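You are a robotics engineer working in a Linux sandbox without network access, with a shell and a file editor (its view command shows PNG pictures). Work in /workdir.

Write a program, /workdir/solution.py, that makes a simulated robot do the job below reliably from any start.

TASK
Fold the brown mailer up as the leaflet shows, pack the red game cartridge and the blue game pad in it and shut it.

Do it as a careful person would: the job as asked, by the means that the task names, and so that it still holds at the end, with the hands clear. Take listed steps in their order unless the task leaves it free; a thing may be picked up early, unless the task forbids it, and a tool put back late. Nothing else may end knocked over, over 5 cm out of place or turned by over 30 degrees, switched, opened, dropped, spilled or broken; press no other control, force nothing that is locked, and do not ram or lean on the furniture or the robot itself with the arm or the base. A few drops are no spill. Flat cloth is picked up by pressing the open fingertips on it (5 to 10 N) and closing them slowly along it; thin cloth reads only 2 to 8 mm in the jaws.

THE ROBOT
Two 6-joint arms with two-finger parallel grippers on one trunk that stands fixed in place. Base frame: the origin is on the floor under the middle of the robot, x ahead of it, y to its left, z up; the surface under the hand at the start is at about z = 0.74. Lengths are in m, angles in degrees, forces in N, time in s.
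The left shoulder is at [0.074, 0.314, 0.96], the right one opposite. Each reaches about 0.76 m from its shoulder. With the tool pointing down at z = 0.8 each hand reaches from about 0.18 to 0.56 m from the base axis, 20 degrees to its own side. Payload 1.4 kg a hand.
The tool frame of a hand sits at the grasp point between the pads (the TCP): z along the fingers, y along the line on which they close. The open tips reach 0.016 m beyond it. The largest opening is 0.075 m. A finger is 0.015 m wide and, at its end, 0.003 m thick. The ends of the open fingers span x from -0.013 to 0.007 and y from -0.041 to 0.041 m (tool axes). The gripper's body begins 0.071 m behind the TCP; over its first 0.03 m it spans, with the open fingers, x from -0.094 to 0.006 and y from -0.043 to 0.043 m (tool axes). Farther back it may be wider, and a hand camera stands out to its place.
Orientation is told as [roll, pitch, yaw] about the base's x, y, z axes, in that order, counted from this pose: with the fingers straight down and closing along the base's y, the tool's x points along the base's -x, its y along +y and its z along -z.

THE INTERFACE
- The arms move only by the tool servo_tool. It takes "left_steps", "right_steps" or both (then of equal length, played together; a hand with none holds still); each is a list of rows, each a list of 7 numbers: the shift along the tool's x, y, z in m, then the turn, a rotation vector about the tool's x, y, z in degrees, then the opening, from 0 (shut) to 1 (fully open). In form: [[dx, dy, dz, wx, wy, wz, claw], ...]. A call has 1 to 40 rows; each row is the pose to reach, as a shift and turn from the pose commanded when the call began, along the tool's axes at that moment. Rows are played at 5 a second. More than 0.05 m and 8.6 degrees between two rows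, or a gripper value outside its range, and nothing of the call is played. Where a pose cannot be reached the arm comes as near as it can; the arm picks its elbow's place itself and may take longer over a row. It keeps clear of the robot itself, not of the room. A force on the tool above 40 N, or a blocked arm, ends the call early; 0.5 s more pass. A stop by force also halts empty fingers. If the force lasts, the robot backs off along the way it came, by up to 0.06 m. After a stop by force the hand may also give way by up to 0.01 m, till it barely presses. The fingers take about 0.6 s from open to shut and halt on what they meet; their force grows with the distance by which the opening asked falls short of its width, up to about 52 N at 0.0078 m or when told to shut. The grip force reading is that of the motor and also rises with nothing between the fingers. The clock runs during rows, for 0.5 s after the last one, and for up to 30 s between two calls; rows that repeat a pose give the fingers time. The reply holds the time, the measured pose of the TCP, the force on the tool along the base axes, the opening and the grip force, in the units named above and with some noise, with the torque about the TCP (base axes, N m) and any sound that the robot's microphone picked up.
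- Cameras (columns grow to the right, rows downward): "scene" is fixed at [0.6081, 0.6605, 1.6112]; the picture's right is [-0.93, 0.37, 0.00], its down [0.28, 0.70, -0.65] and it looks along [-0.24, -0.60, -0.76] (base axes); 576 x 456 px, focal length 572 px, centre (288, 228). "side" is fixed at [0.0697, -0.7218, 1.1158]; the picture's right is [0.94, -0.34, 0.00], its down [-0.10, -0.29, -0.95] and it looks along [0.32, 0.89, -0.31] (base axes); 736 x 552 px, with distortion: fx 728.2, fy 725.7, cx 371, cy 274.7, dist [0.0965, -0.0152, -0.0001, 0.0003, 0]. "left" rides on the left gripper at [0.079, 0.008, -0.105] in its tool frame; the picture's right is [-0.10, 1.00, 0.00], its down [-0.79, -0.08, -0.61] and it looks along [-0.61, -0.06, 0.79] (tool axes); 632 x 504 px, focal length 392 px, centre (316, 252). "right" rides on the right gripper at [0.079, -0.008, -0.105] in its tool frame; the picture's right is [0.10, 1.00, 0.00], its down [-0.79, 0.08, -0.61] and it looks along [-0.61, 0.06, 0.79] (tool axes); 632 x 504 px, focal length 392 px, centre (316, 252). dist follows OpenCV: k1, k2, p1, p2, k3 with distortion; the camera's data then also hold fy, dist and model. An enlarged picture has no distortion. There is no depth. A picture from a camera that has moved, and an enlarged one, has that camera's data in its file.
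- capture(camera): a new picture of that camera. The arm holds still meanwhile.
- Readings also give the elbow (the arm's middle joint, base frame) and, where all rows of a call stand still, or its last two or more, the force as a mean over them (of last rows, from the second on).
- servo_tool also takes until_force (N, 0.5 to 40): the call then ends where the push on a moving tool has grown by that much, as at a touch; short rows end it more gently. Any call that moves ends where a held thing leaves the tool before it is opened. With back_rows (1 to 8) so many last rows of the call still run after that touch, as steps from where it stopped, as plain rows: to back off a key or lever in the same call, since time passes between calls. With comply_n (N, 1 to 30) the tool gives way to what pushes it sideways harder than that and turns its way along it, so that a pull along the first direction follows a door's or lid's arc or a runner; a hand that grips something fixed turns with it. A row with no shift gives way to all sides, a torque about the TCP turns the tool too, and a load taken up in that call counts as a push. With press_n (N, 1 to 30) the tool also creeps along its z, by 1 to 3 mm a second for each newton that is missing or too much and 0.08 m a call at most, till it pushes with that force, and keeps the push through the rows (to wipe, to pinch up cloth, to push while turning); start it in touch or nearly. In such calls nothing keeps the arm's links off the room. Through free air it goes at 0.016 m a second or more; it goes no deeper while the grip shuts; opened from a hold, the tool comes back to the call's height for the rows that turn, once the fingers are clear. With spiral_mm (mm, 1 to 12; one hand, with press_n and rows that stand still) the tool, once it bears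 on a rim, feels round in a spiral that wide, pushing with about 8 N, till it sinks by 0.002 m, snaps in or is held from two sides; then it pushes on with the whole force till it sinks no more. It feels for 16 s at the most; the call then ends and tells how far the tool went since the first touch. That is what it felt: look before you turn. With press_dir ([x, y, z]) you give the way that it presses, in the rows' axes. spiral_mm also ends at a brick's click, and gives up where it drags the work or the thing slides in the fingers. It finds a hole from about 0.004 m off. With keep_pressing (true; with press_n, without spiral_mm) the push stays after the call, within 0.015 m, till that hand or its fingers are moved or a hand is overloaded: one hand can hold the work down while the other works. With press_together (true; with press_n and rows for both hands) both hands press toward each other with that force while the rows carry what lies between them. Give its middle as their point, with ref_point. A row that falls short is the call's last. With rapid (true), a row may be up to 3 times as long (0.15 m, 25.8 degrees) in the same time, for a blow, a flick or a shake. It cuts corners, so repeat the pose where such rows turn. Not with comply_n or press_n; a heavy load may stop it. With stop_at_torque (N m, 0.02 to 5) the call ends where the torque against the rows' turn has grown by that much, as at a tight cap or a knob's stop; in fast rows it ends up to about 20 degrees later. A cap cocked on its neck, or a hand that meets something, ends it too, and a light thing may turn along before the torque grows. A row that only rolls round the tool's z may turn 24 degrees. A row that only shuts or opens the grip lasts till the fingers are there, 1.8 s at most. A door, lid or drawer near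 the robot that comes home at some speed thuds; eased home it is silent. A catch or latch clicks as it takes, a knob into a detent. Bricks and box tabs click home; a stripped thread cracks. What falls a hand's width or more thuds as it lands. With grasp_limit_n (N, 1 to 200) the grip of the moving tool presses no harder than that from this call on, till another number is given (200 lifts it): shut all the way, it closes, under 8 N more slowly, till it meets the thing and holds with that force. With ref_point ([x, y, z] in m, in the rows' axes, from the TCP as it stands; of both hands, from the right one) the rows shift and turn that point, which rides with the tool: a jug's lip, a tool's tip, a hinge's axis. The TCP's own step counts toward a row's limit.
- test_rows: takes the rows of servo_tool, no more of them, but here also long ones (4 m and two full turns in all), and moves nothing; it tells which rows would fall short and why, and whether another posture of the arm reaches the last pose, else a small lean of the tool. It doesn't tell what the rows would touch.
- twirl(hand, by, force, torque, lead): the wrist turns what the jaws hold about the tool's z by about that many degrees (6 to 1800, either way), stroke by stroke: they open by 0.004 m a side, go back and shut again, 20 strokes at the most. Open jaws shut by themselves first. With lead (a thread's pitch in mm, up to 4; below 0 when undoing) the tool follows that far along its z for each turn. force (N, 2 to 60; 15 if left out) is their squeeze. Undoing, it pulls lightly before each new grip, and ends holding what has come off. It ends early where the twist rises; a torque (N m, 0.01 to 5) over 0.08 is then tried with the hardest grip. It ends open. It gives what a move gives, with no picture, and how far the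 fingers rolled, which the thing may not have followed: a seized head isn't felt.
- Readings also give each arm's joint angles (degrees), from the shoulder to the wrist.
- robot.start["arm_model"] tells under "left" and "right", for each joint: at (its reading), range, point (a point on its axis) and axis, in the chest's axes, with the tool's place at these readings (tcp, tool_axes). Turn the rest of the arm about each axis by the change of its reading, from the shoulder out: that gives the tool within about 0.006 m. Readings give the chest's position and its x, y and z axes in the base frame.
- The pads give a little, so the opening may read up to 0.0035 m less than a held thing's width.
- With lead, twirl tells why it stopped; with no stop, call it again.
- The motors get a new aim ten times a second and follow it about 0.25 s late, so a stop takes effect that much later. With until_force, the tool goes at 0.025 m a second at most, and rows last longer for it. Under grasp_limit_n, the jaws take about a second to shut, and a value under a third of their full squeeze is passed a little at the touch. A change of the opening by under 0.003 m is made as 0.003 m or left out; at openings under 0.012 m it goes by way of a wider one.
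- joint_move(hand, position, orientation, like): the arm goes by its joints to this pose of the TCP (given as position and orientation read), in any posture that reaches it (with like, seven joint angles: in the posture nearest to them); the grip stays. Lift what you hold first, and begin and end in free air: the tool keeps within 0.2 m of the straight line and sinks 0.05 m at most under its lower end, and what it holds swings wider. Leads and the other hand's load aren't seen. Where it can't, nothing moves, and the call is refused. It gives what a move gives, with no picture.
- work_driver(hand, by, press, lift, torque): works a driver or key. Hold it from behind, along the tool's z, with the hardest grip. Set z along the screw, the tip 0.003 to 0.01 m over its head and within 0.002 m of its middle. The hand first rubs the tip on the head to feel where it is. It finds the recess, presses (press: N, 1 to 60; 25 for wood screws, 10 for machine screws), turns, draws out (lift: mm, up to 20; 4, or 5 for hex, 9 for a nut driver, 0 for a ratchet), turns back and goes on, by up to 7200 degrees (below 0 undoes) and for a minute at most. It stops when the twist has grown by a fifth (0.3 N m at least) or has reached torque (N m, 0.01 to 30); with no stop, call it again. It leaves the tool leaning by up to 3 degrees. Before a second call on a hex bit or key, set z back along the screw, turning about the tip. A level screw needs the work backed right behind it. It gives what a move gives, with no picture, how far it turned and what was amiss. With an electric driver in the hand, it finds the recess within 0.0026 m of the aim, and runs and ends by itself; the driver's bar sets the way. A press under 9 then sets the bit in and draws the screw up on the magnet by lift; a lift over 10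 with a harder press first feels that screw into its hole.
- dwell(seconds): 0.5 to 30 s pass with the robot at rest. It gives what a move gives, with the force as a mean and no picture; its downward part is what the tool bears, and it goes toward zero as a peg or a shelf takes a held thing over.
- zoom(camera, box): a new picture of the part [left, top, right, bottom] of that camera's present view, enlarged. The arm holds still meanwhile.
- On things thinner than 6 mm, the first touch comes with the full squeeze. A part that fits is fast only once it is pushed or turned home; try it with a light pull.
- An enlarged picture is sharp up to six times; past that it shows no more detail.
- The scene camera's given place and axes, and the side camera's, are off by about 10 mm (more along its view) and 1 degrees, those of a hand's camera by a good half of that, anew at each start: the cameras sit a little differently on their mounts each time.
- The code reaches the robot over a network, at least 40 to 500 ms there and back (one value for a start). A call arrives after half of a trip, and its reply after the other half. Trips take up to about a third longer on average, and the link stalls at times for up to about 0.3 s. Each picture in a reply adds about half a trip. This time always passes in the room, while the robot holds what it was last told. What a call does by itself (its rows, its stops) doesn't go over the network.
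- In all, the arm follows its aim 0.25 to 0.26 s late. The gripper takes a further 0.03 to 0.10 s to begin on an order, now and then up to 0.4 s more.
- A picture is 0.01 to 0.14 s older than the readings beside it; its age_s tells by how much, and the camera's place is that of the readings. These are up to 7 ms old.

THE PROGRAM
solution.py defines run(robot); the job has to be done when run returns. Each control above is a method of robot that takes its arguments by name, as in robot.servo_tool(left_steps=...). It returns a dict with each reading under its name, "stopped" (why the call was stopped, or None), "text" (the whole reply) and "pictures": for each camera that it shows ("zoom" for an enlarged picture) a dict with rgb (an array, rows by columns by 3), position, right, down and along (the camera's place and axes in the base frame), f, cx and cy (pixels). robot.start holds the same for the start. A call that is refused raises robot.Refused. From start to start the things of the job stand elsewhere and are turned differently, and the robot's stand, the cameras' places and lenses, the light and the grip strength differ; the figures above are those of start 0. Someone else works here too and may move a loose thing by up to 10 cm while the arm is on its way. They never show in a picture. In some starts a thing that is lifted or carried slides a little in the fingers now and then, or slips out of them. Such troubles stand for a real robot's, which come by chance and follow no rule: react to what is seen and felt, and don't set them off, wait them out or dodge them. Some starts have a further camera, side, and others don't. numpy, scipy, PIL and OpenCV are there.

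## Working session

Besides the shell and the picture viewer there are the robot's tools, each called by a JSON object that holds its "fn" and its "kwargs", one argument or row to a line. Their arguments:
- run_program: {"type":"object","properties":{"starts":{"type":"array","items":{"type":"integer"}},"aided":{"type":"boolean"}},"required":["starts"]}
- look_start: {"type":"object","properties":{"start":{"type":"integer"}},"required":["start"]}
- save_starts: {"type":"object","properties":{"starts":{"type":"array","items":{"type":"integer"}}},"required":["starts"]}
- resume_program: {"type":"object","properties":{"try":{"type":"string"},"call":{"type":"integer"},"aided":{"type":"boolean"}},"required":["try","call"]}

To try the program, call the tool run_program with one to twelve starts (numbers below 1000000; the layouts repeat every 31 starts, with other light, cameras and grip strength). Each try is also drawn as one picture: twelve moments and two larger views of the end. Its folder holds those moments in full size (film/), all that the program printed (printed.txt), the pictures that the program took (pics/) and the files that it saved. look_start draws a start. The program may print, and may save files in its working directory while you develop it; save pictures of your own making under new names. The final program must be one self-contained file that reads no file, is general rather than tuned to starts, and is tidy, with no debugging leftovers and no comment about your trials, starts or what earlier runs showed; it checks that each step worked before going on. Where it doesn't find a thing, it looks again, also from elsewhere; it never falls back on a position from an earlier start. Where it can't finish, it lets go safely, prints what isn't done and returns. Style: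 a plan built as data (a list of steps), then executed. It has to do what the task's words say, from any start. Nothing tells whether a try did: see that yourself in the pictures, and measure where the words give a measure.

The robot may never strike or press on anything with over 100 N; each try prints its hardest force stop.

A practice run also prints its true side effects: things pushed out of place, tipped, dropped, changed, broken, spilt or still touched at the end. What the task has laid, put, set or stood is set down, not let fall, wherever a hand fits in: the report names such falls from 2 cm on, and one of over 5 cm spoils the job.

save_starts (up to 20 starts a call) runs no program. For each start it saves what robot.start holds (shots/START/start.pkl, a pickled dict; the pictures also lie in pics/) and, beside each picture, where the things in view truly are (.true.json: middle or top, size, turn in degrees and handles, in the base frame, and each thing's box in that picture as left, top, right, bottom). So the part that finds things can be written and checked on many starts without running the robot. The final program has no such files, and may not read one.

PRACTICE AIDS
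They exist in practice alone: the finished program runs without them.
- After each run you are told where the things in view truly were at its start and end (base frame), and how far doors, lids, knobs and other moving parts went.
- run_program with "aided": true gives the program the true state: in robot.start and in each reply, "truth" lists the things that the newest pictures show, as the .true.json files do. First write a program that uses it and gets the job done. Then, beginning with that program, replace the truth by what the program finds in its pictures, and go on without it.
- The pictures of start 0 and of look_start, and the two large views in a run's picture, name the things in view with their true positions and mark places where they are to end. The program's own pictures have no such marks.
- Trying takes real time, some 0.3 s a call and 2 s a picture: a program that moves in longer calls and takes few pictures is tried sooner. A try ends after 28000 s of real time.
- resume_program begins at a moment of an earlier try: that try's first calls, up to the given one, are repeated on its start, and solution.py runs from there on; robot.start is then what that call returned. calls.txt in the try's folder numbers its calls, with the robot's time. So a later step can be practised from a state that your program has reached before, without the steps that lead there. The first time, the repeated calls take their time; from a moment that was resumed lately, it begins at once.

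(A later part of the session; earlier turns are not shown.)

```bash
cd /workdir && cat src/c_see.py src/d_belief.py
```

```text
from b_model import *

# ---------------------------------------------------------------- seeing


def camera_pose(picture):
    """The camera's pose as the robot tells it."""
    u, _, v = np.linalg.svd(np.array([picture["right"], picture["down"], picture["along"]]).T)
    m = shift(*np.multiply(picture["position"], 1000))
    m[:3, :3] = u @ v
    return m


def pixels(picture, points):
    """Pixel places of points that are given in the camera's frame."""
    depth = np.maximum(points[..., 2:], 1.0)
    return points[..., :2] / depth * picture["f"] + (picture["cx"] - 0.5, picture["cy"] - 0.5)


def sample(image, where):
    return cv2.remap(image, where.astype(np.float32), None, cv2.INTER_LINEAR, borderMode=cv2.BORDER_REPLICATE)


def ball_mask(picture, camera, balls, margin):
    """The part of a picture that is covered by balls."""
    mask = np.zeros(picture["rgb"].shape[:2], np.uint8)
    points = place(inverse(camera), balls[:, :3])
    for point, radius in zip(points, balls[:, 3]):
        if point[2] > 30 and norm(point[:2]) < 1.3 * point[2] + radius:
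            cv2.circle(mask, pixels(picture, point).astype(int).tolist(), int((radius + margin) * picture["f"] / point[2]), 1, -1)
    return mask > 0


# Outline of one finger as its camera sees it, from the middle of its pad: ends, points, way out.
FINGER_EDGES = [((6, 2.85, 14), (6, 7.08, -10), 12, (0, 1, 0)), ((6.1, 8.99, -16), (6.1, 19.01, -40), 12, (0, 1, 0)),
                ((-8, -0.17, 12), (-20.43, 0, -2), 8, (0, -1, 0)), ((-20.43, 0, -2), (-45.61, 1.75, -30), 12, (0, -1, 0)),
                ((6, 0.6, 15.9), (6, 1.8, 15.9), 3, (0, 0, 1))]
CAMERA_MOUNT = {hand: np.array([[-0.0977 * s, -0.7872, -0.6091, 79.4], [0.9952, -0.0772 * s, -0.0598 * s, 7.8 * s],
                                [0, -0.6118, 0.7909, -104.8], [0, 0, 0, 1]]) for hand, s in SIDE.items()}


def fit_mount(picture, hand, opening):
    """Where the hand's camera really sits on the tool, from the outline of the open fingers."""
    rows = [(np.add(a, (0, opening / 2, 0)) + np.subtract(b, a) * (k + 0.5) / n, unit(np.subtract(b, a)), out)
            for a, b, n, out in FINGER_EDGES for k in range(n)]
    points, along, out = (np.vstack([v, v * (1, -1, 1)]) for v in map(np.array, zip(*rows)))
    bright = cv2.GaussianBlur(np.log(picture["rgb"].max(2) + 25.0).astype(np.float32), (0, 0), 0.8)

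    def seen(error, extra=0.0):
        return pixels(picture, place(inverse(CAMERA_MOUNT[hand] @ motion(error)), points + extra))

    error = np.zeros(6)
    normal = unit(seen(error, along) - seen(error))[:, ::-1] * (1, -1)
    normal *= np.sign((normal * (seen(error, out) - seen(error))).sum(1))[:, None]
    slopes = np.array([seen(step) - seen(error) for step in np.eye(6)])
    grid = np.mgrid[-12:12.1:1, -12:12.1:1, -16:16.1:2].reshape(3, -1).T
    tried = seen(error) + np.einsum("gk,knc->gnc", grid, slopes[:3])
    score = np.clip(sample(bright, tried + 2.5 * normal) - sample(bright, tried - 2.5 * normal), -0.3, 0.3).sum(1)
    error[:3] = grid[score.argmax()]
    prior = np.diag(1 / np.array([8, 8, 10, 0.3, 0.3, 0.3]) ** 2)
    for reach in (7, 5, 3, 2, 2):
        offsets = np.arange(-reach, reach + 0.01, 0.25)
        spots = seen(error)[:, None] + offsets[:, None] * normal[:, None]
        rise = sample(bright, spots + 0.5 * normal[:, None]) - sample(bright, spots - 0.5 * normal[:, None])
        miss = offsets[rise.argmax(1)]
        weight = (rise.max(1) > 0.04) / (1 + (3 * miss / reach) ** 2) ** 2
        jac = np.array([((seen(error + step) - seen(error)) * normal).sum(1) for step in np.eye(6)]).T
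        error = error + np.linalg.solve(jac.T * weight @ jac + prior, jac.T * weight @ miss - prior @ error)
    return CAMERA_MOUNT[hand] @ motion(error), np.mean((abs(miss) <= 0.75) & (weight > 0))
from c_see import *

# ---------------------------------------------------------------- what is known of the mailer and the arms

POSE, ANGLES, PLAY = slice(0, 6), slice(6, 22), slice(22, 28)
ARM = {"left": slice(28, 45), "right": slice(45, 62)}
ARM_SPREAD = [1.5, 1.0, 1.0, 2.5, 2.5, 2.5, 2, 2, 2, 0.3, 0.3, 0.6, 0.6, 0.6, 0.15, 0.15, 0.15]
JOINT_SAG = np.array([0, 0.04, 0.12, 0.35, 0.6, 0.6])


def gravity_sag(hand, q):
    """How far the arm's own weight bends each joint beyond its reading."""
    frames = arm_frames(hand, q)
    spots = np.array([f[:3, 3] for f in frames[2:5]] + [place(frames[6], (-30, 0, -80))]) / 1000
    weights = np.outer([10.5, 6.4, 3.9, 6.9], (0, 0, -1))
    return JOINT_SAG * [np.cross(spots - f[:3, 3] / 1000, weights)[max(j - 2, 0) + (j > 1) - (j == 5):].sum(0) @ f[:3, axis]
                        for j, (f, (_, axis)) in enumerate(zip(frames, LINKS))]


class Belief:
    """Mean and covariance of the mailer's pose, its crease angles and the errors of both arms."""

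    def __init__(self, mounts):
        self.mounts, self.nudged = mounts, None
        self.x = np.zeros(62)
        self.cov = np.diag(np.r_[np.zeros(28), ARM_SPREAD, ARM_SPREAD] ** 2)

    def mailer(self, x=None):
        p = (self.x if x is None else x)[POSE]
        return shift(p[0], p[1], TABLE + p[3]) @ spin(2, p[2]) @ spin(0, p[4]) @ spin(1, p[5])

    def angle(self, crease):
        return self.x[ANGLES][CREASES.index(crease)]

    def _base_error(self, hand, x):
        return arm_base(hand) @ motion([*x[ARM[hand]][6:11], 0]) @ inverse(arm_base(hand))

    def true_tool(self, hand, reading):
        q = joints_for(hand, reading)[0]
        return self._tool(hand, q + gravity_sag(hand, q), self.x)

    def _tool(self, hand, q, x):
        return self._base_error(hand, x) @ arm_frames(hand, q + x[ARM[hand]][:6] + x[PLAY])[-1]

    def _camera(self, hand, q, x):
        return self._tool(hand, q, x) @ self.mounts[hand] @ motion(x[ARM[hand]][11:])

    def command_for(self, hand, tool):
        """The reading at which the tool truly has this pose, and the room to the arm's limits there."""
        q = joints_for(hand, inverse(self._base_error(hand, self.x)) @ tool)[0]
        reading = arm_frames(hand, q - gravity_sag(hand, q) - self.x[ARM[hand]][:6])[-1]
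        return reading, min(joints_for(hand, reading)[1], joints_for(hand, tool)[1])

    def loosen(self, index, spread, value=None):
        """Forget what was known of one number."""
        self.cov[index, :] = self.cov[:, index] = 0
        self.cov[index, index] = spread ** 2
        if value is not None:
            self.x[index] = value

    def expect(self, crease, angle, spread):
        self.loosen(ANGLES.start + CREASES.index(crease), spread, angle)

    def jostle(self, distance, angle):
        self.cov[POSE, POSE] += np.diag(np.array([distance, distance, angle, 0, 0, 0]) ** 2)

    def _views(self, hand, q, x):
        """Poses that take each panel from the flat blank into the camera's frame."""
        return inverse(self._camera(hand, q, x)) @ self.mailer(x) @ panel_frames(x[ANGLES])

    def _edges_in_view(self, picture, views, angles, hidden):
        """Numbers of the rim points that show in the picture."""
        g = views[RIM_PANEL]
        eyes = -np.einsum("pij,pi->pj", views[:, :3, :3], views[:, :3, 3])
        toward = unit(eyes[RIM_PANEL] - RIM_POINT)
        face, cut = toward[:, 2] * np.sign(RIM_POINT[:, 2]), (toward * RIM_OUT).sum(1)
        bend = np.abs(np.r_[0, angles])[np.maximum(RIM_PANEL, RIM_BEYOND)]
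        keep = np.where(RIM_BEYOND < 0, (face > 0.05) | (cut > 0.15), (bend > 35) & (RIM_POINT[:, 2] < 0) & (face > 0.05))
        points = np.einsum("nij,nj->ni", g[:, :3, :3], RIM_POINT) + g[:, :3, 3]
        at = pixels(picture, points)
        size = np.array(hidden.shape[::-1])
        keep &= (points[:, 2] > 50) & (at > 6).all(1) & (at < size - 7).all(1)
        keep[keep] = ~hidden[at[keep, 1].astype(int), at[keep, 0].astype(int)]
        chosen = np.flatnonzero(keep)
        clear = np.ones(len(chosen), bool)
        for panel, (view, eye) in enumerate(zip(views, eyes)):
            local = (points[chosen] - view[:3, 3]) @ view[:3, :3]
            for level in (-0.4 * CARD, 0.4 * CARD):
                part = (level - eye[2]) / (local[:, 2] - eye[2] + 1e-9)
                hit = panel_at(eye + part[:, None] * (local - eye)) == panel
                clear &= ~(hit & (part > 0) & (part < 0.995) & (RIM_PANEL[chosen] != panel))
        return chosen[clear], (face > 0.05)[chosen[clear]]

    def worth(self, picture, camera, hidden, wanted):
        """How well a picture from this camera pose would tell the wanted numbers of the state."""
        views = inverse(camera) @ self.mailer() @ panel_frames(self.x[ANGLES])
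        rims = self._edges_in_view(picture, views, self.x[ANGLES], hidden)[0][::3]
        if len(rims) < 20:
            return -np.inf
        if self.nudged is None or (self.nudged[0] != self.x).any():
            self.nudged = self.x.copy(), np.array([self.mailer(x) @ panel_frames(x[ANGLES]) for x in self.x + 0.01 * np.eye(62)[:22]])
        _, _, share, jac = edge_slopes(picture, rims, views, inverse(camera) @ self.nudged[1])
        information = jac.T * (share * np.where(RIM_BEYOND[rims] < 0, 0.02, 0.005)) @ jac
        spread = np.maximum(np.diag(self.cov)[:22], 1e-4)
        spread[wanted] = np.maximum(spread[wanted], 25)
        return -np.log(np.diag(np.linalg.inv(information + np.diag(1 / spread)))[wanted] + 0.3).mean()

    def see(self, picture, hand, reading, hidden):
        """Fit the mailer's edges to a picture of a hand's camera."""
        q = joints_for(hand, reading)[0]
        q = q + gravity_sag(hand, q)
        for index in range(PLAY.start, PLAY.stop):
            self.loosen(index, 0.15, 0.0)
        rgb = cv2.GaussianBlur(picture["rgb"].astype(np.float32), (0, 0), 0.9)
        shade = np.dstack([np.log(rgb.mean(2) + 12), 3 * (rgb[..., 0] - rgb[..., 2]) / (rgb[..., 0] + rgb[..., 2] + 24)])
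        hidden = hidden | robot_mask(rgb)
        values, vectors = np.linalg.eigh(self.cov)
        root = vectors[:, values > 1e-8] * np.sqrt(values[values > 1e-8])
        own = np.r_[0:28, ARM[hand]]
        own = own[np.diag(self.cov)[own] > 1e-8]
        start, z = self.x.copy(), np.zeros(root.shape[1])
        for blur in (10, 6, 3, 1.5, 0, 0, 0):
            x = start + root @ z
            views = self._views(hand, q, x)
            rims, near = self._edges_in_view(picture, views, x[ANGLES], hidden)
            if len(rims) < 20:
                return None
            moved = np.array([self._views(hand, q, x + 0.01 * np.eye(62)[i]) for i in own])
            at, normal, share, jac = edge_slopes(picture, rims, views, moved)
            jac = jac @ root[own]
            reach = 4 if not blur else int(min(7 * blur, 3 * norm(jac).max()) + 4)
            offsets = np.arange(-reach, reach + 0.01, 0.5)
            strength = edge_strength(shade, hidden, at, normal, offsets)
            if blur:
                z = self._scan(z, jac, strength * share[:, None], offsets, blur)
            else:
                z, information, found = self._settle(z, jac, strength, share, offsets)
        self.x = start + root @ z
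        self.cov = root @ np.linalg.solve(information, root.T)
        self.last = dict(at=at, normal=normal, found=found, rims=rims, play=self.x[PLAY].copy(), near=near, views=self._views(hand, q, self.x))
        self.x[PLAY] = 0
        return found.mean()

    @staticmethod
    def _scan(z, jac, strength, offsets, blur):
        """Search along the ways in which the picture can differ most from what is expected."""
        strength = cv2.GaussianBlur(cv2.dilate(strength.astype(np.float32), np.ones((1, 2 * int(blur) + 1))), (0, 1), blur)
        strength -= np.median(strength, axis=1, keepdims=True) * 0.5
        sizes, ways = np.linalg.eigh(jac.T @ jac)
        ways = [way for way in ways.T[::-1][:12] if np.percentile(abs(jac @ way), 98) > 0.4 * blur]
        rows, step = np.arange(len(jac)), np.zeros_like(z)
        for way in ways * 3:
            span = min(3.5, offsets[-1] / np.percentile(abs(jac @ way), 98))
            tried = step + np.linspace(-span, span, 41)[:, None] * way
            index = np.clip(np.round((tried @ jac.T - offsets[0]) * 2), 0, len(offsets) - 1).astype(int)
            step = tried[np.argmax(strength[rows, index].sum(1) - 0.75 * ((z + tried) ** 2).sum(1))]
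        return z + step

    @staticmethod
    def _settle(z, jac, strength, share, offsets):
        """Least squares on the nearest edge to each rim point."""
        inner = strength[:, 1:-1]
        peaks = (inner >= strength[:, :-2]) & (inner > strength[:, 2:])
        best = np.argmax(inner * peaks * np.exp(-(offsets[1:-1] / 2.5) ** 2), axis=1) + 1
        rows = np.arange(len(best))
        before, top, after = (strength[rows, best + k] for k in (-1, 0, 1))
        miss = offsets[best] + 0.25 * np.clip((before - after) / (before - 2 * top + after - 1e-9), -1, 1)
        step = np.zeros_like(z)
        for _ in range(4):
            weight = peaks[rows, best - 1] * (top > 0.2) * top * share / (1 + ((miss - jac @ step) / 1.5) ** 2) ** 2 / 2.5 ** 2
            information = jac.T * weight @ jac + np.eye(len(z))
            step = np.linalg.solve(information, jac.T * weight @ miss - z)
        return z + step, information, (weight > 0) & (abs(miss - jac @ step) < 1.5)


def edge_slopes(picture, rims, views, moved):
    """Rim points in the picture: place, normal, weight, and how far each nudge of the views shifts them across."""
    panel, point = RIM_PANEL[rims], np.c_[RIM_POINT[rims], np.ones(len(rims))]
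    points = np.einsum("nij,nj->ni", views[panel, :3], point)
    at = pixels(picture, points)
    along = pixels(picture, points + np.einsum("nij,nj->ni", views[panel, :3, :3], np.cross(RIM_OUT[rims], (0, 0, 1)))) - at
    normal = unit(along)[:, ::-1] * (1, -1)
    moved = pixels(picture, np.einsum("knij,nj->kni", moved[:, panel, :3], point))
    return at, normal, np.clip(norm(along) / 2, 0.1, 1), ((moved - at) * normal).sum(2).T / 0.01


def robot_mask(rgb):
    """The robot's hands: large, dark and without colour."""
    level = np.percentile(rgb.max(2), 85)
    dark = (rgb.max(2) < 0.42 * level) & (rgb[..., 0] - rgb[..., 2] < 0.2 * rgb[..., 0] + 3)
    dark = cv2.morphologyEx(dark.astype(np.uint8), cv2.MORPH_OPEN, np.ones((9, 9)))
    return cv2.dilate(dark, np.ones((11, 11))) > 0


def edge_strength(shade, hidden, at, normal, offsets):
    """For each point, how clearly (0 to 1) an edge runs along it at each offset across it."""
    spots = at[:, None] + np.r_[offsets[0] - 1, offsets[0] - 0.5, offsets, offsets[-1] + 0.5, offsets[-1] + 1][:, None] * normal[:, None]
    along = (normal[:, ::-1] * (1, -1))[:, None]
    profile = sum(sample(shade, spots + k * along) for k in (-3, -1.5, 0, 1.5, 3)) / 5
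    rise = norm(profile[:, 4:] - profile[:, :-4])
    return rise ** 2 / (rise ** 2 + 0.1 ** 2) * (sample(hidden.astype(np.float32), spots[:, 2:-2]) < 0.5)
```

```bash
cd /workdir && cat src/e_hands.py src/f_job.py
```

```text
from d_belief import *

# ---------------------------------------------------------------- moving the hands

OPEN = 75.0
TIP = 16.0
# A finger in slices: place along the tool's z, how far it reaches along -x, and its thickness.
FINGER = [(14.5, -6, 3), (8, -12, 4), (0, -20, 5.5), (-10, -29, 7), (-22, -40, 12), (-36, -62, 17), (-50, -97, 22)]


STIFFNESS = np.radians([80, 80, 80, 10, 10, 10]) * 1000

# A point of a hand's path: its pose, its opening (None: as before) and the force that its tips are to exert there.
Stop = namedtuple("Stop", "pose grip push", defaults=(None, (0, 0, 0)))


class Trouble(Exception):
    """A step cannot be done."""


def tip_levers(hand, q):
    """For each joint, the torque that balances a unit force of the tips along x, y and z."""
    frames = arm_frames(hand, q)
    tips = place(frames[-1], (0, 0, TIP))
    return np.array([np.cross(f[:3, axis], tips - f[:3, 3]) for f, (_, axis) in zip(frames, LINKS)])


def pushing(hand, command, force):
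    """The command at which the soft joints hold the tips at this place against a force."""
    q = joints_for(hand, command)[0]
    return arm_frames(hand, q + tip_levers(hand, q) @ force * (1 / STIFFNESS + JOINT_SAG / 1000))[-1]


def _hand_balls():
    finger = [(x, t / 2, z, t / 2) for z, far, t in FINGER
              for x in np.linspace(6 - t / 2, far + t / 2, 2 + int(-far / 16))]
    body = [(x, y, -74, 13) for x in np.linspace(-86, -6, 5) for y in (-31, -15.5, 0, 15.5, 31)]
    body += [(-46, 0, z, 31) for z in (-112, -140, -166)]
    body += [(x, 0, -125, 12) for x in (0, 25, 50)] + [(85, 0, -120, 20)]
    return np.array(finger), np.array(body, float)


FINGER_BALLS, BODY_BALLS = _hand_balls()


def robot_balls(hand, tool, opening):
    """Balls (x, y, z, radius) that stand for a hand and its arm."""
    finger = FINGER_BALLS + (0, opening / 2, 0, 0)
    balls = np.vstack([finger, finger * (1, -1, 1, 1), BODY_BALLS])
    balls[:, :3] = place(tool, balls[:, :3])
    frames = arm_frames(hand, joints_for(hand, tool)[0])
    elbow, wrist = place(frames[2], (0, 0, 60)), frames[3][:3, 3]
    arm = np.c_[np.vstack([np.linspace(elbow, wrist, 6), frames[4][:3, 3]]), (40, 40, 42, 46, 54, 60, 56)]
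    return np.vstack([balls, arm])


def stand_gap(balls):
    """Least distance of balls from the robot's stand, a beam with a post under each shoulder."""
    x, y, z, radius = balls.T
    beam = np.hypot(np.maximum(x - 170, 0), np.maximum(z - 870, 0))
    post = np.hypot(np.maximum(np.hypot(x - 60, abs(y) - 300) - 60, 0), np.maximum(z - 1020, 0))
    return (np.minimum(beam, post) - radius).min()


def _panel_sides():
    sides = np.tile([0, 0, 1e3], (len(PANELS), 16, 1))
    for i, (*_, outline) in enumerate(PANELS.values()):
        hull = cv2.convexHull(np.float32(outline))[:, 0]
        out = unit(np.roll(hull, -1, 0) - hull)[:, ::-1] * (1, -1)
        sides[i, :len(hull)] = np.c_[out, (out * hull).sum(1)]
    return sides


PANEL_SIDES = _panel_sides()


def panel_gaps(balls, panels):
    """Least distance of balls from each of the panels, which are given by their poses."""
    local = np.einsum("pji,pnj->pni", panels[:, :3, :3], balls[None, :, :3] - panels[:, None, :3, 3])
    beside = (np.einsum("pni,pki->pnk", local[..., :2], PANEL_SIDES[..., :2]) - PANEL_SIDES[:, None, :, 2]).max(2)
    return (np.hypot(np.maximum(beside, 0), local[..., 2]) - np.minimum(balls[:, 3], 42) - CARD / 2).min(1)


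def ball_gap(a, b):
    return (norm(a[:, None, :3] - b[None, :, :3]) - a[:, None, 3] - b[None, :, 3]).min()


class Hands:
    """Moves the hands to true poses: the errors that the belief knows of are taken out of each command."""

    def __init__(self, robot, belief):
        self.robot, self.belief, self.reply, self.clicks = robot, belief, robot.start, 0
        self.sent = {hand: read_pose(self.reply, hand) for hand in HANDS}
        self.grip = {hand: min(self.opening(hand), OPEN) for hand in HANDS}

    def opening(self, hand):
        return self.reply[hand + "_opening"] * 1000

    def reading(self, hand):
        return read_pose(self.reply, hand)

    def pose(self, hand):
        return self.belief.true_tool(hand, self.reading(hand))

    def bearing(self, hand):
        """The true pose of a hand that pushes on something, and the force of its tips."""
        q = joints_for(hand, self.reading(hand))[0]
        torques = (joints_for(hand, self.sent[hand])[0] - q) * STIFFNESS
        trust = 1 / np.array([4, 4, 4, 1, 1, 1])
        force = np.linalg.lstsq(tip_levers(hand, q) * trust[:, None], torques * trust, rcond=None)[0]
        return self.belief.true_tool(hand, arm_frames(hand, q - torques * JOINT_SAG / 1000)[-1]), force

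    def aim(self, hand):
        return self.belief.true_tool(hand, self.sent[hand])

    def balls(self, hand):
        return robot_balls(hand, self.pose(hand), self.opening(hand))

    def room(self, hand, pose):
        """How far a pose is from the arm's limits and from the robot's stand."""
        return min(self.belief.command_for(hand, pose)[1], stand_gap(robot_balls(hand, pose, 50)))

    def _commands(self, hand, stops):
        """The commanded pose and opening for each of the stops; a stop is a pose or a Stop."""
        commands, grip = [], self.grip[hand]
        for stop in stops:
            pose, opening, push = stop if isinstance(stop, Stop) else Stop(stop)
            grip = grip if opening is None else opening
            command, room = self.belief.command_for(hand, pose)
            command = pushing(hand, command, push)
            if min(room, joints_for(hand, command)[1]) < 0:
                raise Trouble(f"the {hand} hand cannot reach {np.round(pose[:3, 3])}")
            commands.append((command, grip))
        return commands

    def _rows(self, hand, commands, pace):
        """The way through commands in short steps."""
        rows, last, grip = [], self.sent[hand], self.grip[hand]
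        for command, opening in commands:
            way = twist(inverse(last) @ command)
            count = int(max(norm(way[:3]) / pace, norm(way[3:]) / min(7.5, pace / 2), abs(opening - grip) / (2.5 * pace))) + 1
            rows += [(between(last, command, k / count), grip + (opening - grip) * k / count) for k in range(1, count + 1)]
            last, grip = command, opening
        return rows

    def move(self, paths, pace=12.0, rest=1, **options):
        """Play paths for one hand or both; pace is in mm a row. Card that slips from the fingers does not end them."""
        commands = {hand: self._commands(hand, stops) for hand, stops in paths.items()}
        for _ in range(4):
            commands = self._play({hand: self._rows(hand, way, pace) for hand, way in commands.items()}, rest, options)
            if not commands:
                return
        raise Trouble("the fingers keep losing their hold")

    def _play(self, rows, rest, options):
        """Send rows to the robot. Gives what is left of them, for both hands, if the fingers lost hold of something."""
        count = max(map(len, rows.values())) + rest
        rows = {hand: (r + r[-1:] * count)[:count] for hand, r in rows.items()}
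        for first in range(0, count, 40):
            steps = {hand + "_steps": [[*(twist(inverse(self.sent[hand]) @ command) / (1e3, 1e3, 1e3, 1, 1, 1)).tolist(),
                                        float(np.clip(grip / OPEN, 0, 1))] for command, grip in r[first:first + 40]]
                     for hand, r in rows.items()}
            self.hear(self.robot.servo_tool(**steps, **options))
            stopped = self.reply["stopped"]
            if stopped:
                done = min(first + int((re.findall(r"row (\d+)", stopped) or [1])[0]), count) - 1
                left = {hand: rows[hand][done:] if hand in rows else [(self.sent[hand], self.grip[hand])] for hand in HANDS}
                self.sent = {hand: self.reading(hand) for hand in HANDS}
                self.grip = {hand: left[hand][0][1] for hand in HANDS}
                if "left the tool" not in stopped:
                    raise Trouble(stopped.split(";")[0])
                return left
            for hand, r in rows.items():
                self.sent[hand], self.grip[hand] = r[first:first + 40][-1]
            astray = [hand for hand in rows if hand + " hand out of reach" in self.reply["text"]
                      and norm((self._motor_aim(hand) - self.sent[hand])[:3, 3]) > 20]
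            for hand in astray:
                self.sent[hand] = self._motor_aim(hand)
            if astray:
                raise Trouble(f"the {astray[0]} arm was in its own way")
        return None

    def hear(self, reply):
        self.reply = reply
        self.clicks += "click" in reply["text"]

    def wait(self, seconds):
        self.hear(self.robot.dwell(seconds=seconds))

    def _motor_aim(self, hand):
        """The command that the motors really follow, told by their torques; the robot may have cut a move short."""
        q = joints_for(hand, self.reading(hand))[0]
        frames = arm_frames(hand, q)
        force, torque = np.array(self.reply[hand + "_contact_force"]), np.array(self.reply[hand + "_ft_torque"]) * 1000
        torques = [(np.cross((frames[-1] - f)[:3, 3], force) + torque) @ f[:3, axis] for f, (_, axis) in zip(frames, LINKS)]
        return arm_frames(hand, q - torques / STIFFNESS)[-1]

    def go(self, hand, *stops, **options):
        self.move({hand: stops}, **options)

    def set_grip(self, hand, opening, **options):
        self.go(hand, Stop(self.aim(hand), opening), **{"pace": 30, "rest": 3, **options})

    def settle(self, hand, pose, within=1.0, tries=3, most=25.0):
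        """Lead the command past the pose until the soft arm has really got there."""
        for _ in range(tries):
            now, aim = self.pose(hand), self.aim(hand)
            if norm(pose[:3, 3] - now[:3, 3]) < within and norm(twist(inverse(now) @ pose)[3:]) < within:
                return
            lead = aim[:3, 3] - now[:3, 3]
            aim[:3, :3] = pose[:3, :3] @ now[:3, :3].T @ aim[:3, :3]
            aim[:3, 3] = pose[:3, 3] + lead * min(1, most / (norm(lead) + 1e-6))
            self.go(hand, aim)

    def lead(self, hand, pose):
        """The shift and turn by which the command runs ahead of a pose that the hand has got to."""
        return self.aim(hand) @ inverse(pose)

    def snap(self, camera):
        return self.robot.capture(camera=camera)["pictures"][camera]
from e_hands import *

# ---------------------------------------------------------------- the job

ALONG_PANEL = np.array([[0, 0, -1, 0], [1, 0, 0, 0], [0, -1, 0, 0], [0, 0, 0, 1.0]])


def upright(spot, yaw=0.0, lean=0.0, toward=0.0):
    """Tool with its tips at a spot, fingers down, its body leaning toward a compass direction."""
    return shift(*spot) @ spin(2, toward) @ spin(1, lean) @ spin(2, yaw - toward) @ DOWN @ shift(z=-TIP)


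def standing_by(hand):
    return upright((300, 330 * SIDE[hand], TABLE + 170))


def beside(crease, x, z, slope, camera, pitch=0.0, opening=0.0):
    """Tool with its outer fingertip at (x, z) of a crease's frame and its fingers rising from there at a slope.

    The camera is on the +y or -y side of that frame, and pitch leans the hand toward the camera."""
    return (crease @ shift(x, 0, z) @ spin(1, -slope) @ ALONG_PANEL @ spin(2, 90 - 90 * camera)
            @ spin(1, -pitch) @ shift(0, -camera * opening / 2, -TIP))


def pointing(tips, back, camera):
    """Tool with its tips at a spot, its body in one direction from there and its camera about in another."""
    z = -unit(np.asarray(back, float))
    y = unit(np.cross(z, camera))
    pose = shift(*tips)
    pose[:3, :3] = np.c_[np.cross(y, z), y, z]
    return pose @ shift(z=-TIP)


def polar(radius, angle, outside=0.0):
    """A point of a panel that is folded by an angle, or that far outside of it, in the crease's frame."""
    return radius * cos(angle) + outside * sin(angle), radius * sin(angle) - outside * cos(angle)


class Job:
    def __init__(self, robot):
        self.robot = robot
        start = robot.start
        self.belief = Belief({hand: fit_mount(start["pictures"][hand], hand, start[hand + "_opening"] * 1000)[0]
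                              for hand in HANDS})
        self.hands = Hands(robot, self.belief)

    # ------------------------------------------------------------ places

    def panels(self, **changed):
        angles = [changed.get(crease, self.belief.angle(crease)) for crease in CREASES]
        return self.belief.mailer() @ panel_frames(angles)

    def crease(self, name, along=0.0, **changed):
        """Frame on a crease: x out along the unfolded panel, z to the inside; along is a place on the flat blank."""
        parent, (x, y), axis, _ = PANELS[name]
        origin = (along, y) if axis[0] else (x, along)
        return self.panels(**changed)[PANEL[parent]] @ shift(*origin) @ spin(2, atan2(axis[0], -axis[1]))

    def spot(self, x, y, z=0.0):
        return place(self.belief.mailer(), (x, y, z))

    def heading(self):
        return self.belief.x[2]

    @staticmethod
    def near_side(crease):
        """Which side of a crease's frame is toward the robot."""
        return -np.sign(crease[0, 1])

    def gap(self, hand, pose, opening, other=None, panels=None):
        """How far a hand at this pose keeps from the table, the mailer and the other arm."""
        balls = robot_balls(hand, pose, opening)
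        other = self.hands.balls(OTHER[hand]) if other is None else other
        return min((balls[:, 2] - balls[:, 3]).min() - TABLE, ball_gap(balls, other),
                   panel_gaps(balls, self.panels() if panels is None else panels).min())

    # ------------------------------------------------------------ travelling

    def travel(self, hand, goal, opening=None):
        """Through free air to a pose, by the shortest way that keeps clear."""
        ends = [Stop(self.hands.aim(hand), self.hands.grip[hand]), Stop(goal, self.hands.grip[hand] if opening is None else opening)]
        other, panels = self.hands.balls(OTHER[hand]), self.panels()
        end_gaps = [self.gap(hand, pose, grip, other, panels) for pose, grip, _ in ends]
        end_room = min(1, *(self.hands.room(hand, end.pose) for end in ends))

        def spare(pose, grip, _):
            need = min(18, *(gap + 0.25 * norm(pose[:3, 3] - end.pose[:3, 3]) for gap, end in zip(end_gaps, ends)))
            return self.gap(hand, pose, grip, other, panels) - need if self.hands.room(hand, pose) >= end_room else -99

        nodes = ends + [Stop(way, grip) for pose, grip, _ in ends for far in (30, 80) for way in (pose @ shift(z=-far), shift(z=far) @ pose)]
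        for count, slack in ((0, 2), (40, 2), (120, 10)):
            nodes = nodes[:10] + [node for node in self._waypoints(hand, ends, count) if spare(*node) > -slack]
            path = self._route(hand, nodes, lambda stop: spare(*stop) > -slack)
            if path:
                self.hands.go(hand, *path, pace=35)
                return
        raise Trouble(f"no free way for the {hand} hand")

    @staticmethod
    def _waypoints(hand, ends, count):
        """Poses scattered over the room between and above two ends."""
        chance = np.random.default_rng(0)
        for _ in range(count):
            part = chance.uniform()
            pose = arm_frames(hand, sum(w * joints_for(hand, end.pose)[0] for w, end in zip((1 - part, part), ends)))[-1]
            spot = ends[0].pose[:3, 3] * (1 - part) + ends[1].pose[:3, 3] * part + chance.uniform((-130, -110, 10), (60, 110, 190))
            pose = spin(2, joints_for(hand, pose)[0][0]) @ spin(1, chance.uniform(-45, 5)) @ spin(2, -joints_for(hand, pose)[0][0]) @ pose
            pose[:3, 3] = spot
            yield Stop(pose, ends[1].grip)

    def _route(self, hand, nodes, clear):
        """The shortest clear chain of legs from the first node to the second."""
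        cost = np.array([[25 + norm(twist(inverse(a.pose) @ b.pose) * (1, 1, 1, 2, 2, 2)) for b in nodes] for a in nodes])
        legs = {}
        for _ in range(150):
            length, before = dijkstra(cost, indices=0, return_predecessors=True)
            if np.isinf(length[1]):
                break
            chain = [1]
            while chain[0]:
                chain.insert(0, before[chain[0]])
            for a, b in zip(chain, chain[1:]):
                if (a, b) not in legs:
                    poses = self._leg(hand, nodes[a].pose, nodes[b].pose)
                    legs[a, b] = list(map(Stop, poses, np.linspace(nodes[a].grip, nodes[b].grip, len(poses) + 1)[1:]))
                    if not all(map(clear, legs[a, b][::-1])):
                        cost[a, b] = np.inf
                        break
            else:
                return [stop for leg in zip(chain, chain[1:]) for stop in legs[leg]]
        return None

    @staticmethod
    def _leg(hand, a, b):
        """Poses from a to b: the tips on a straight line, the hand turning as its joints would."""
        (qa, _), (qb, _) = joints_for(hand, a), joints_for(hand, b)
        count = int(np.ceil(max(norm(b[:3, 3] - a[:3, 3]) / 25, norm(twist(inverse(a) @ b)[3:]) / 6) - 1e-3))
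        poses = []
        for part in np.arange(1, count + 1) / max(count, 1):
            pose = arm_frames(hand, qa + (qb - qa) * part)[-1]
            pose[:3, 3] = a[:3, 3] + (b[:3, 3] - a[:3, 3]) * part
            poses.append(pose)
        return poses[:-1] + [b]

    def stand_by(self, hand):
        self.travel(hand, standing_by(hand))

    # ------------------------------------------------------------ looking

    def camera(self, hand, pose=None):
        return (self.hands.pose(hand) if pose is None else pose) @ self.belief.mounts[hand]

    def glance(self, hand):
        """Take a picture from where the hand is and fit the mailer to it."""
        picture = self.hands.snap(hand)
        hidden = ball_mask(picture, self.camera(hand), self.hands.balls(OTHER[hand]), 8)
        return self.belief.see(picture, hand, self.hands.reading(hand), hidden)

    def viewpoints(self, hand, target, distances=(220, 280)):
        """Poses of the tool from which its camera has a target in the free, upper part of its picture."""
        toward_base = atan2(*(arm_base(hand)[:3, 3] - target)[1::-1])
        to_tool = spin(0, -13) @ inverse(self.belief.mounts[hand])
        for distance in distances:
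            for rise, count in ((80, 6), (60, 10), (42, 12), (25, 12)):
                for bearing in toward_base + np.arange(count) * 360 / count:
                    for roll in (0, 50, -50):
                        pose = (shift(*target) @ spin(2, bearing) @ spin(1, -rise) @ shift(distance) @ spin(1, -90)
                                @ spin(2, -90 + roll) @ to_tool)
                        if self.hands.room(hand, pose) > 6:
                            yield pose

    def look(self, hand, *creases, unlike=()):
        """Look at the mailer from where its place and the named creases show best."""
        wanted = [0, 1, 2] * (not creases) + [ANGLES.start + CREASES.index(crease) for crease in creases]
        panels, other = self.panels(), self.hands.balls(OTHER[hand])
        target = np.mean([place(panels[PANEL[name]], (*np.mean(PANELS[name][3], 0), 0)) for name in creases or ["base"]], 0)
        lens, now, best = self.robot.start["pictures"][hand], self.hands.aim(hand), []
        own = ball_mask(lens, self.camera(hand, now), robot_balls(hand, now, OPEN)[:2 * len(FINGER_BALLS) + 25], 5)
        for pose in self.viewpoints(hand, target):
            camera = self.camera(hand, pose)
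            if self.gap(hand, pose, OPEN, other, panels) > 25 and all(norm(camera[:3, 3] - spot) > 90 for spot in unlike):
                effort = norm(joints_for(hand, pose)[0] - joints_for(hand, now)[0]) / 500
                best.append((self.belief.worth(lens, camera, own | ball_mask(lens, camera, other, 8), wanted) - effort, pose))
        if not best:
            raise Trouble("no place to look from")
        pose = max(best, key=lambda view: view[0])[1]
        self.travel(hand, pose, OPEN)
        return self.glance(hand)
```

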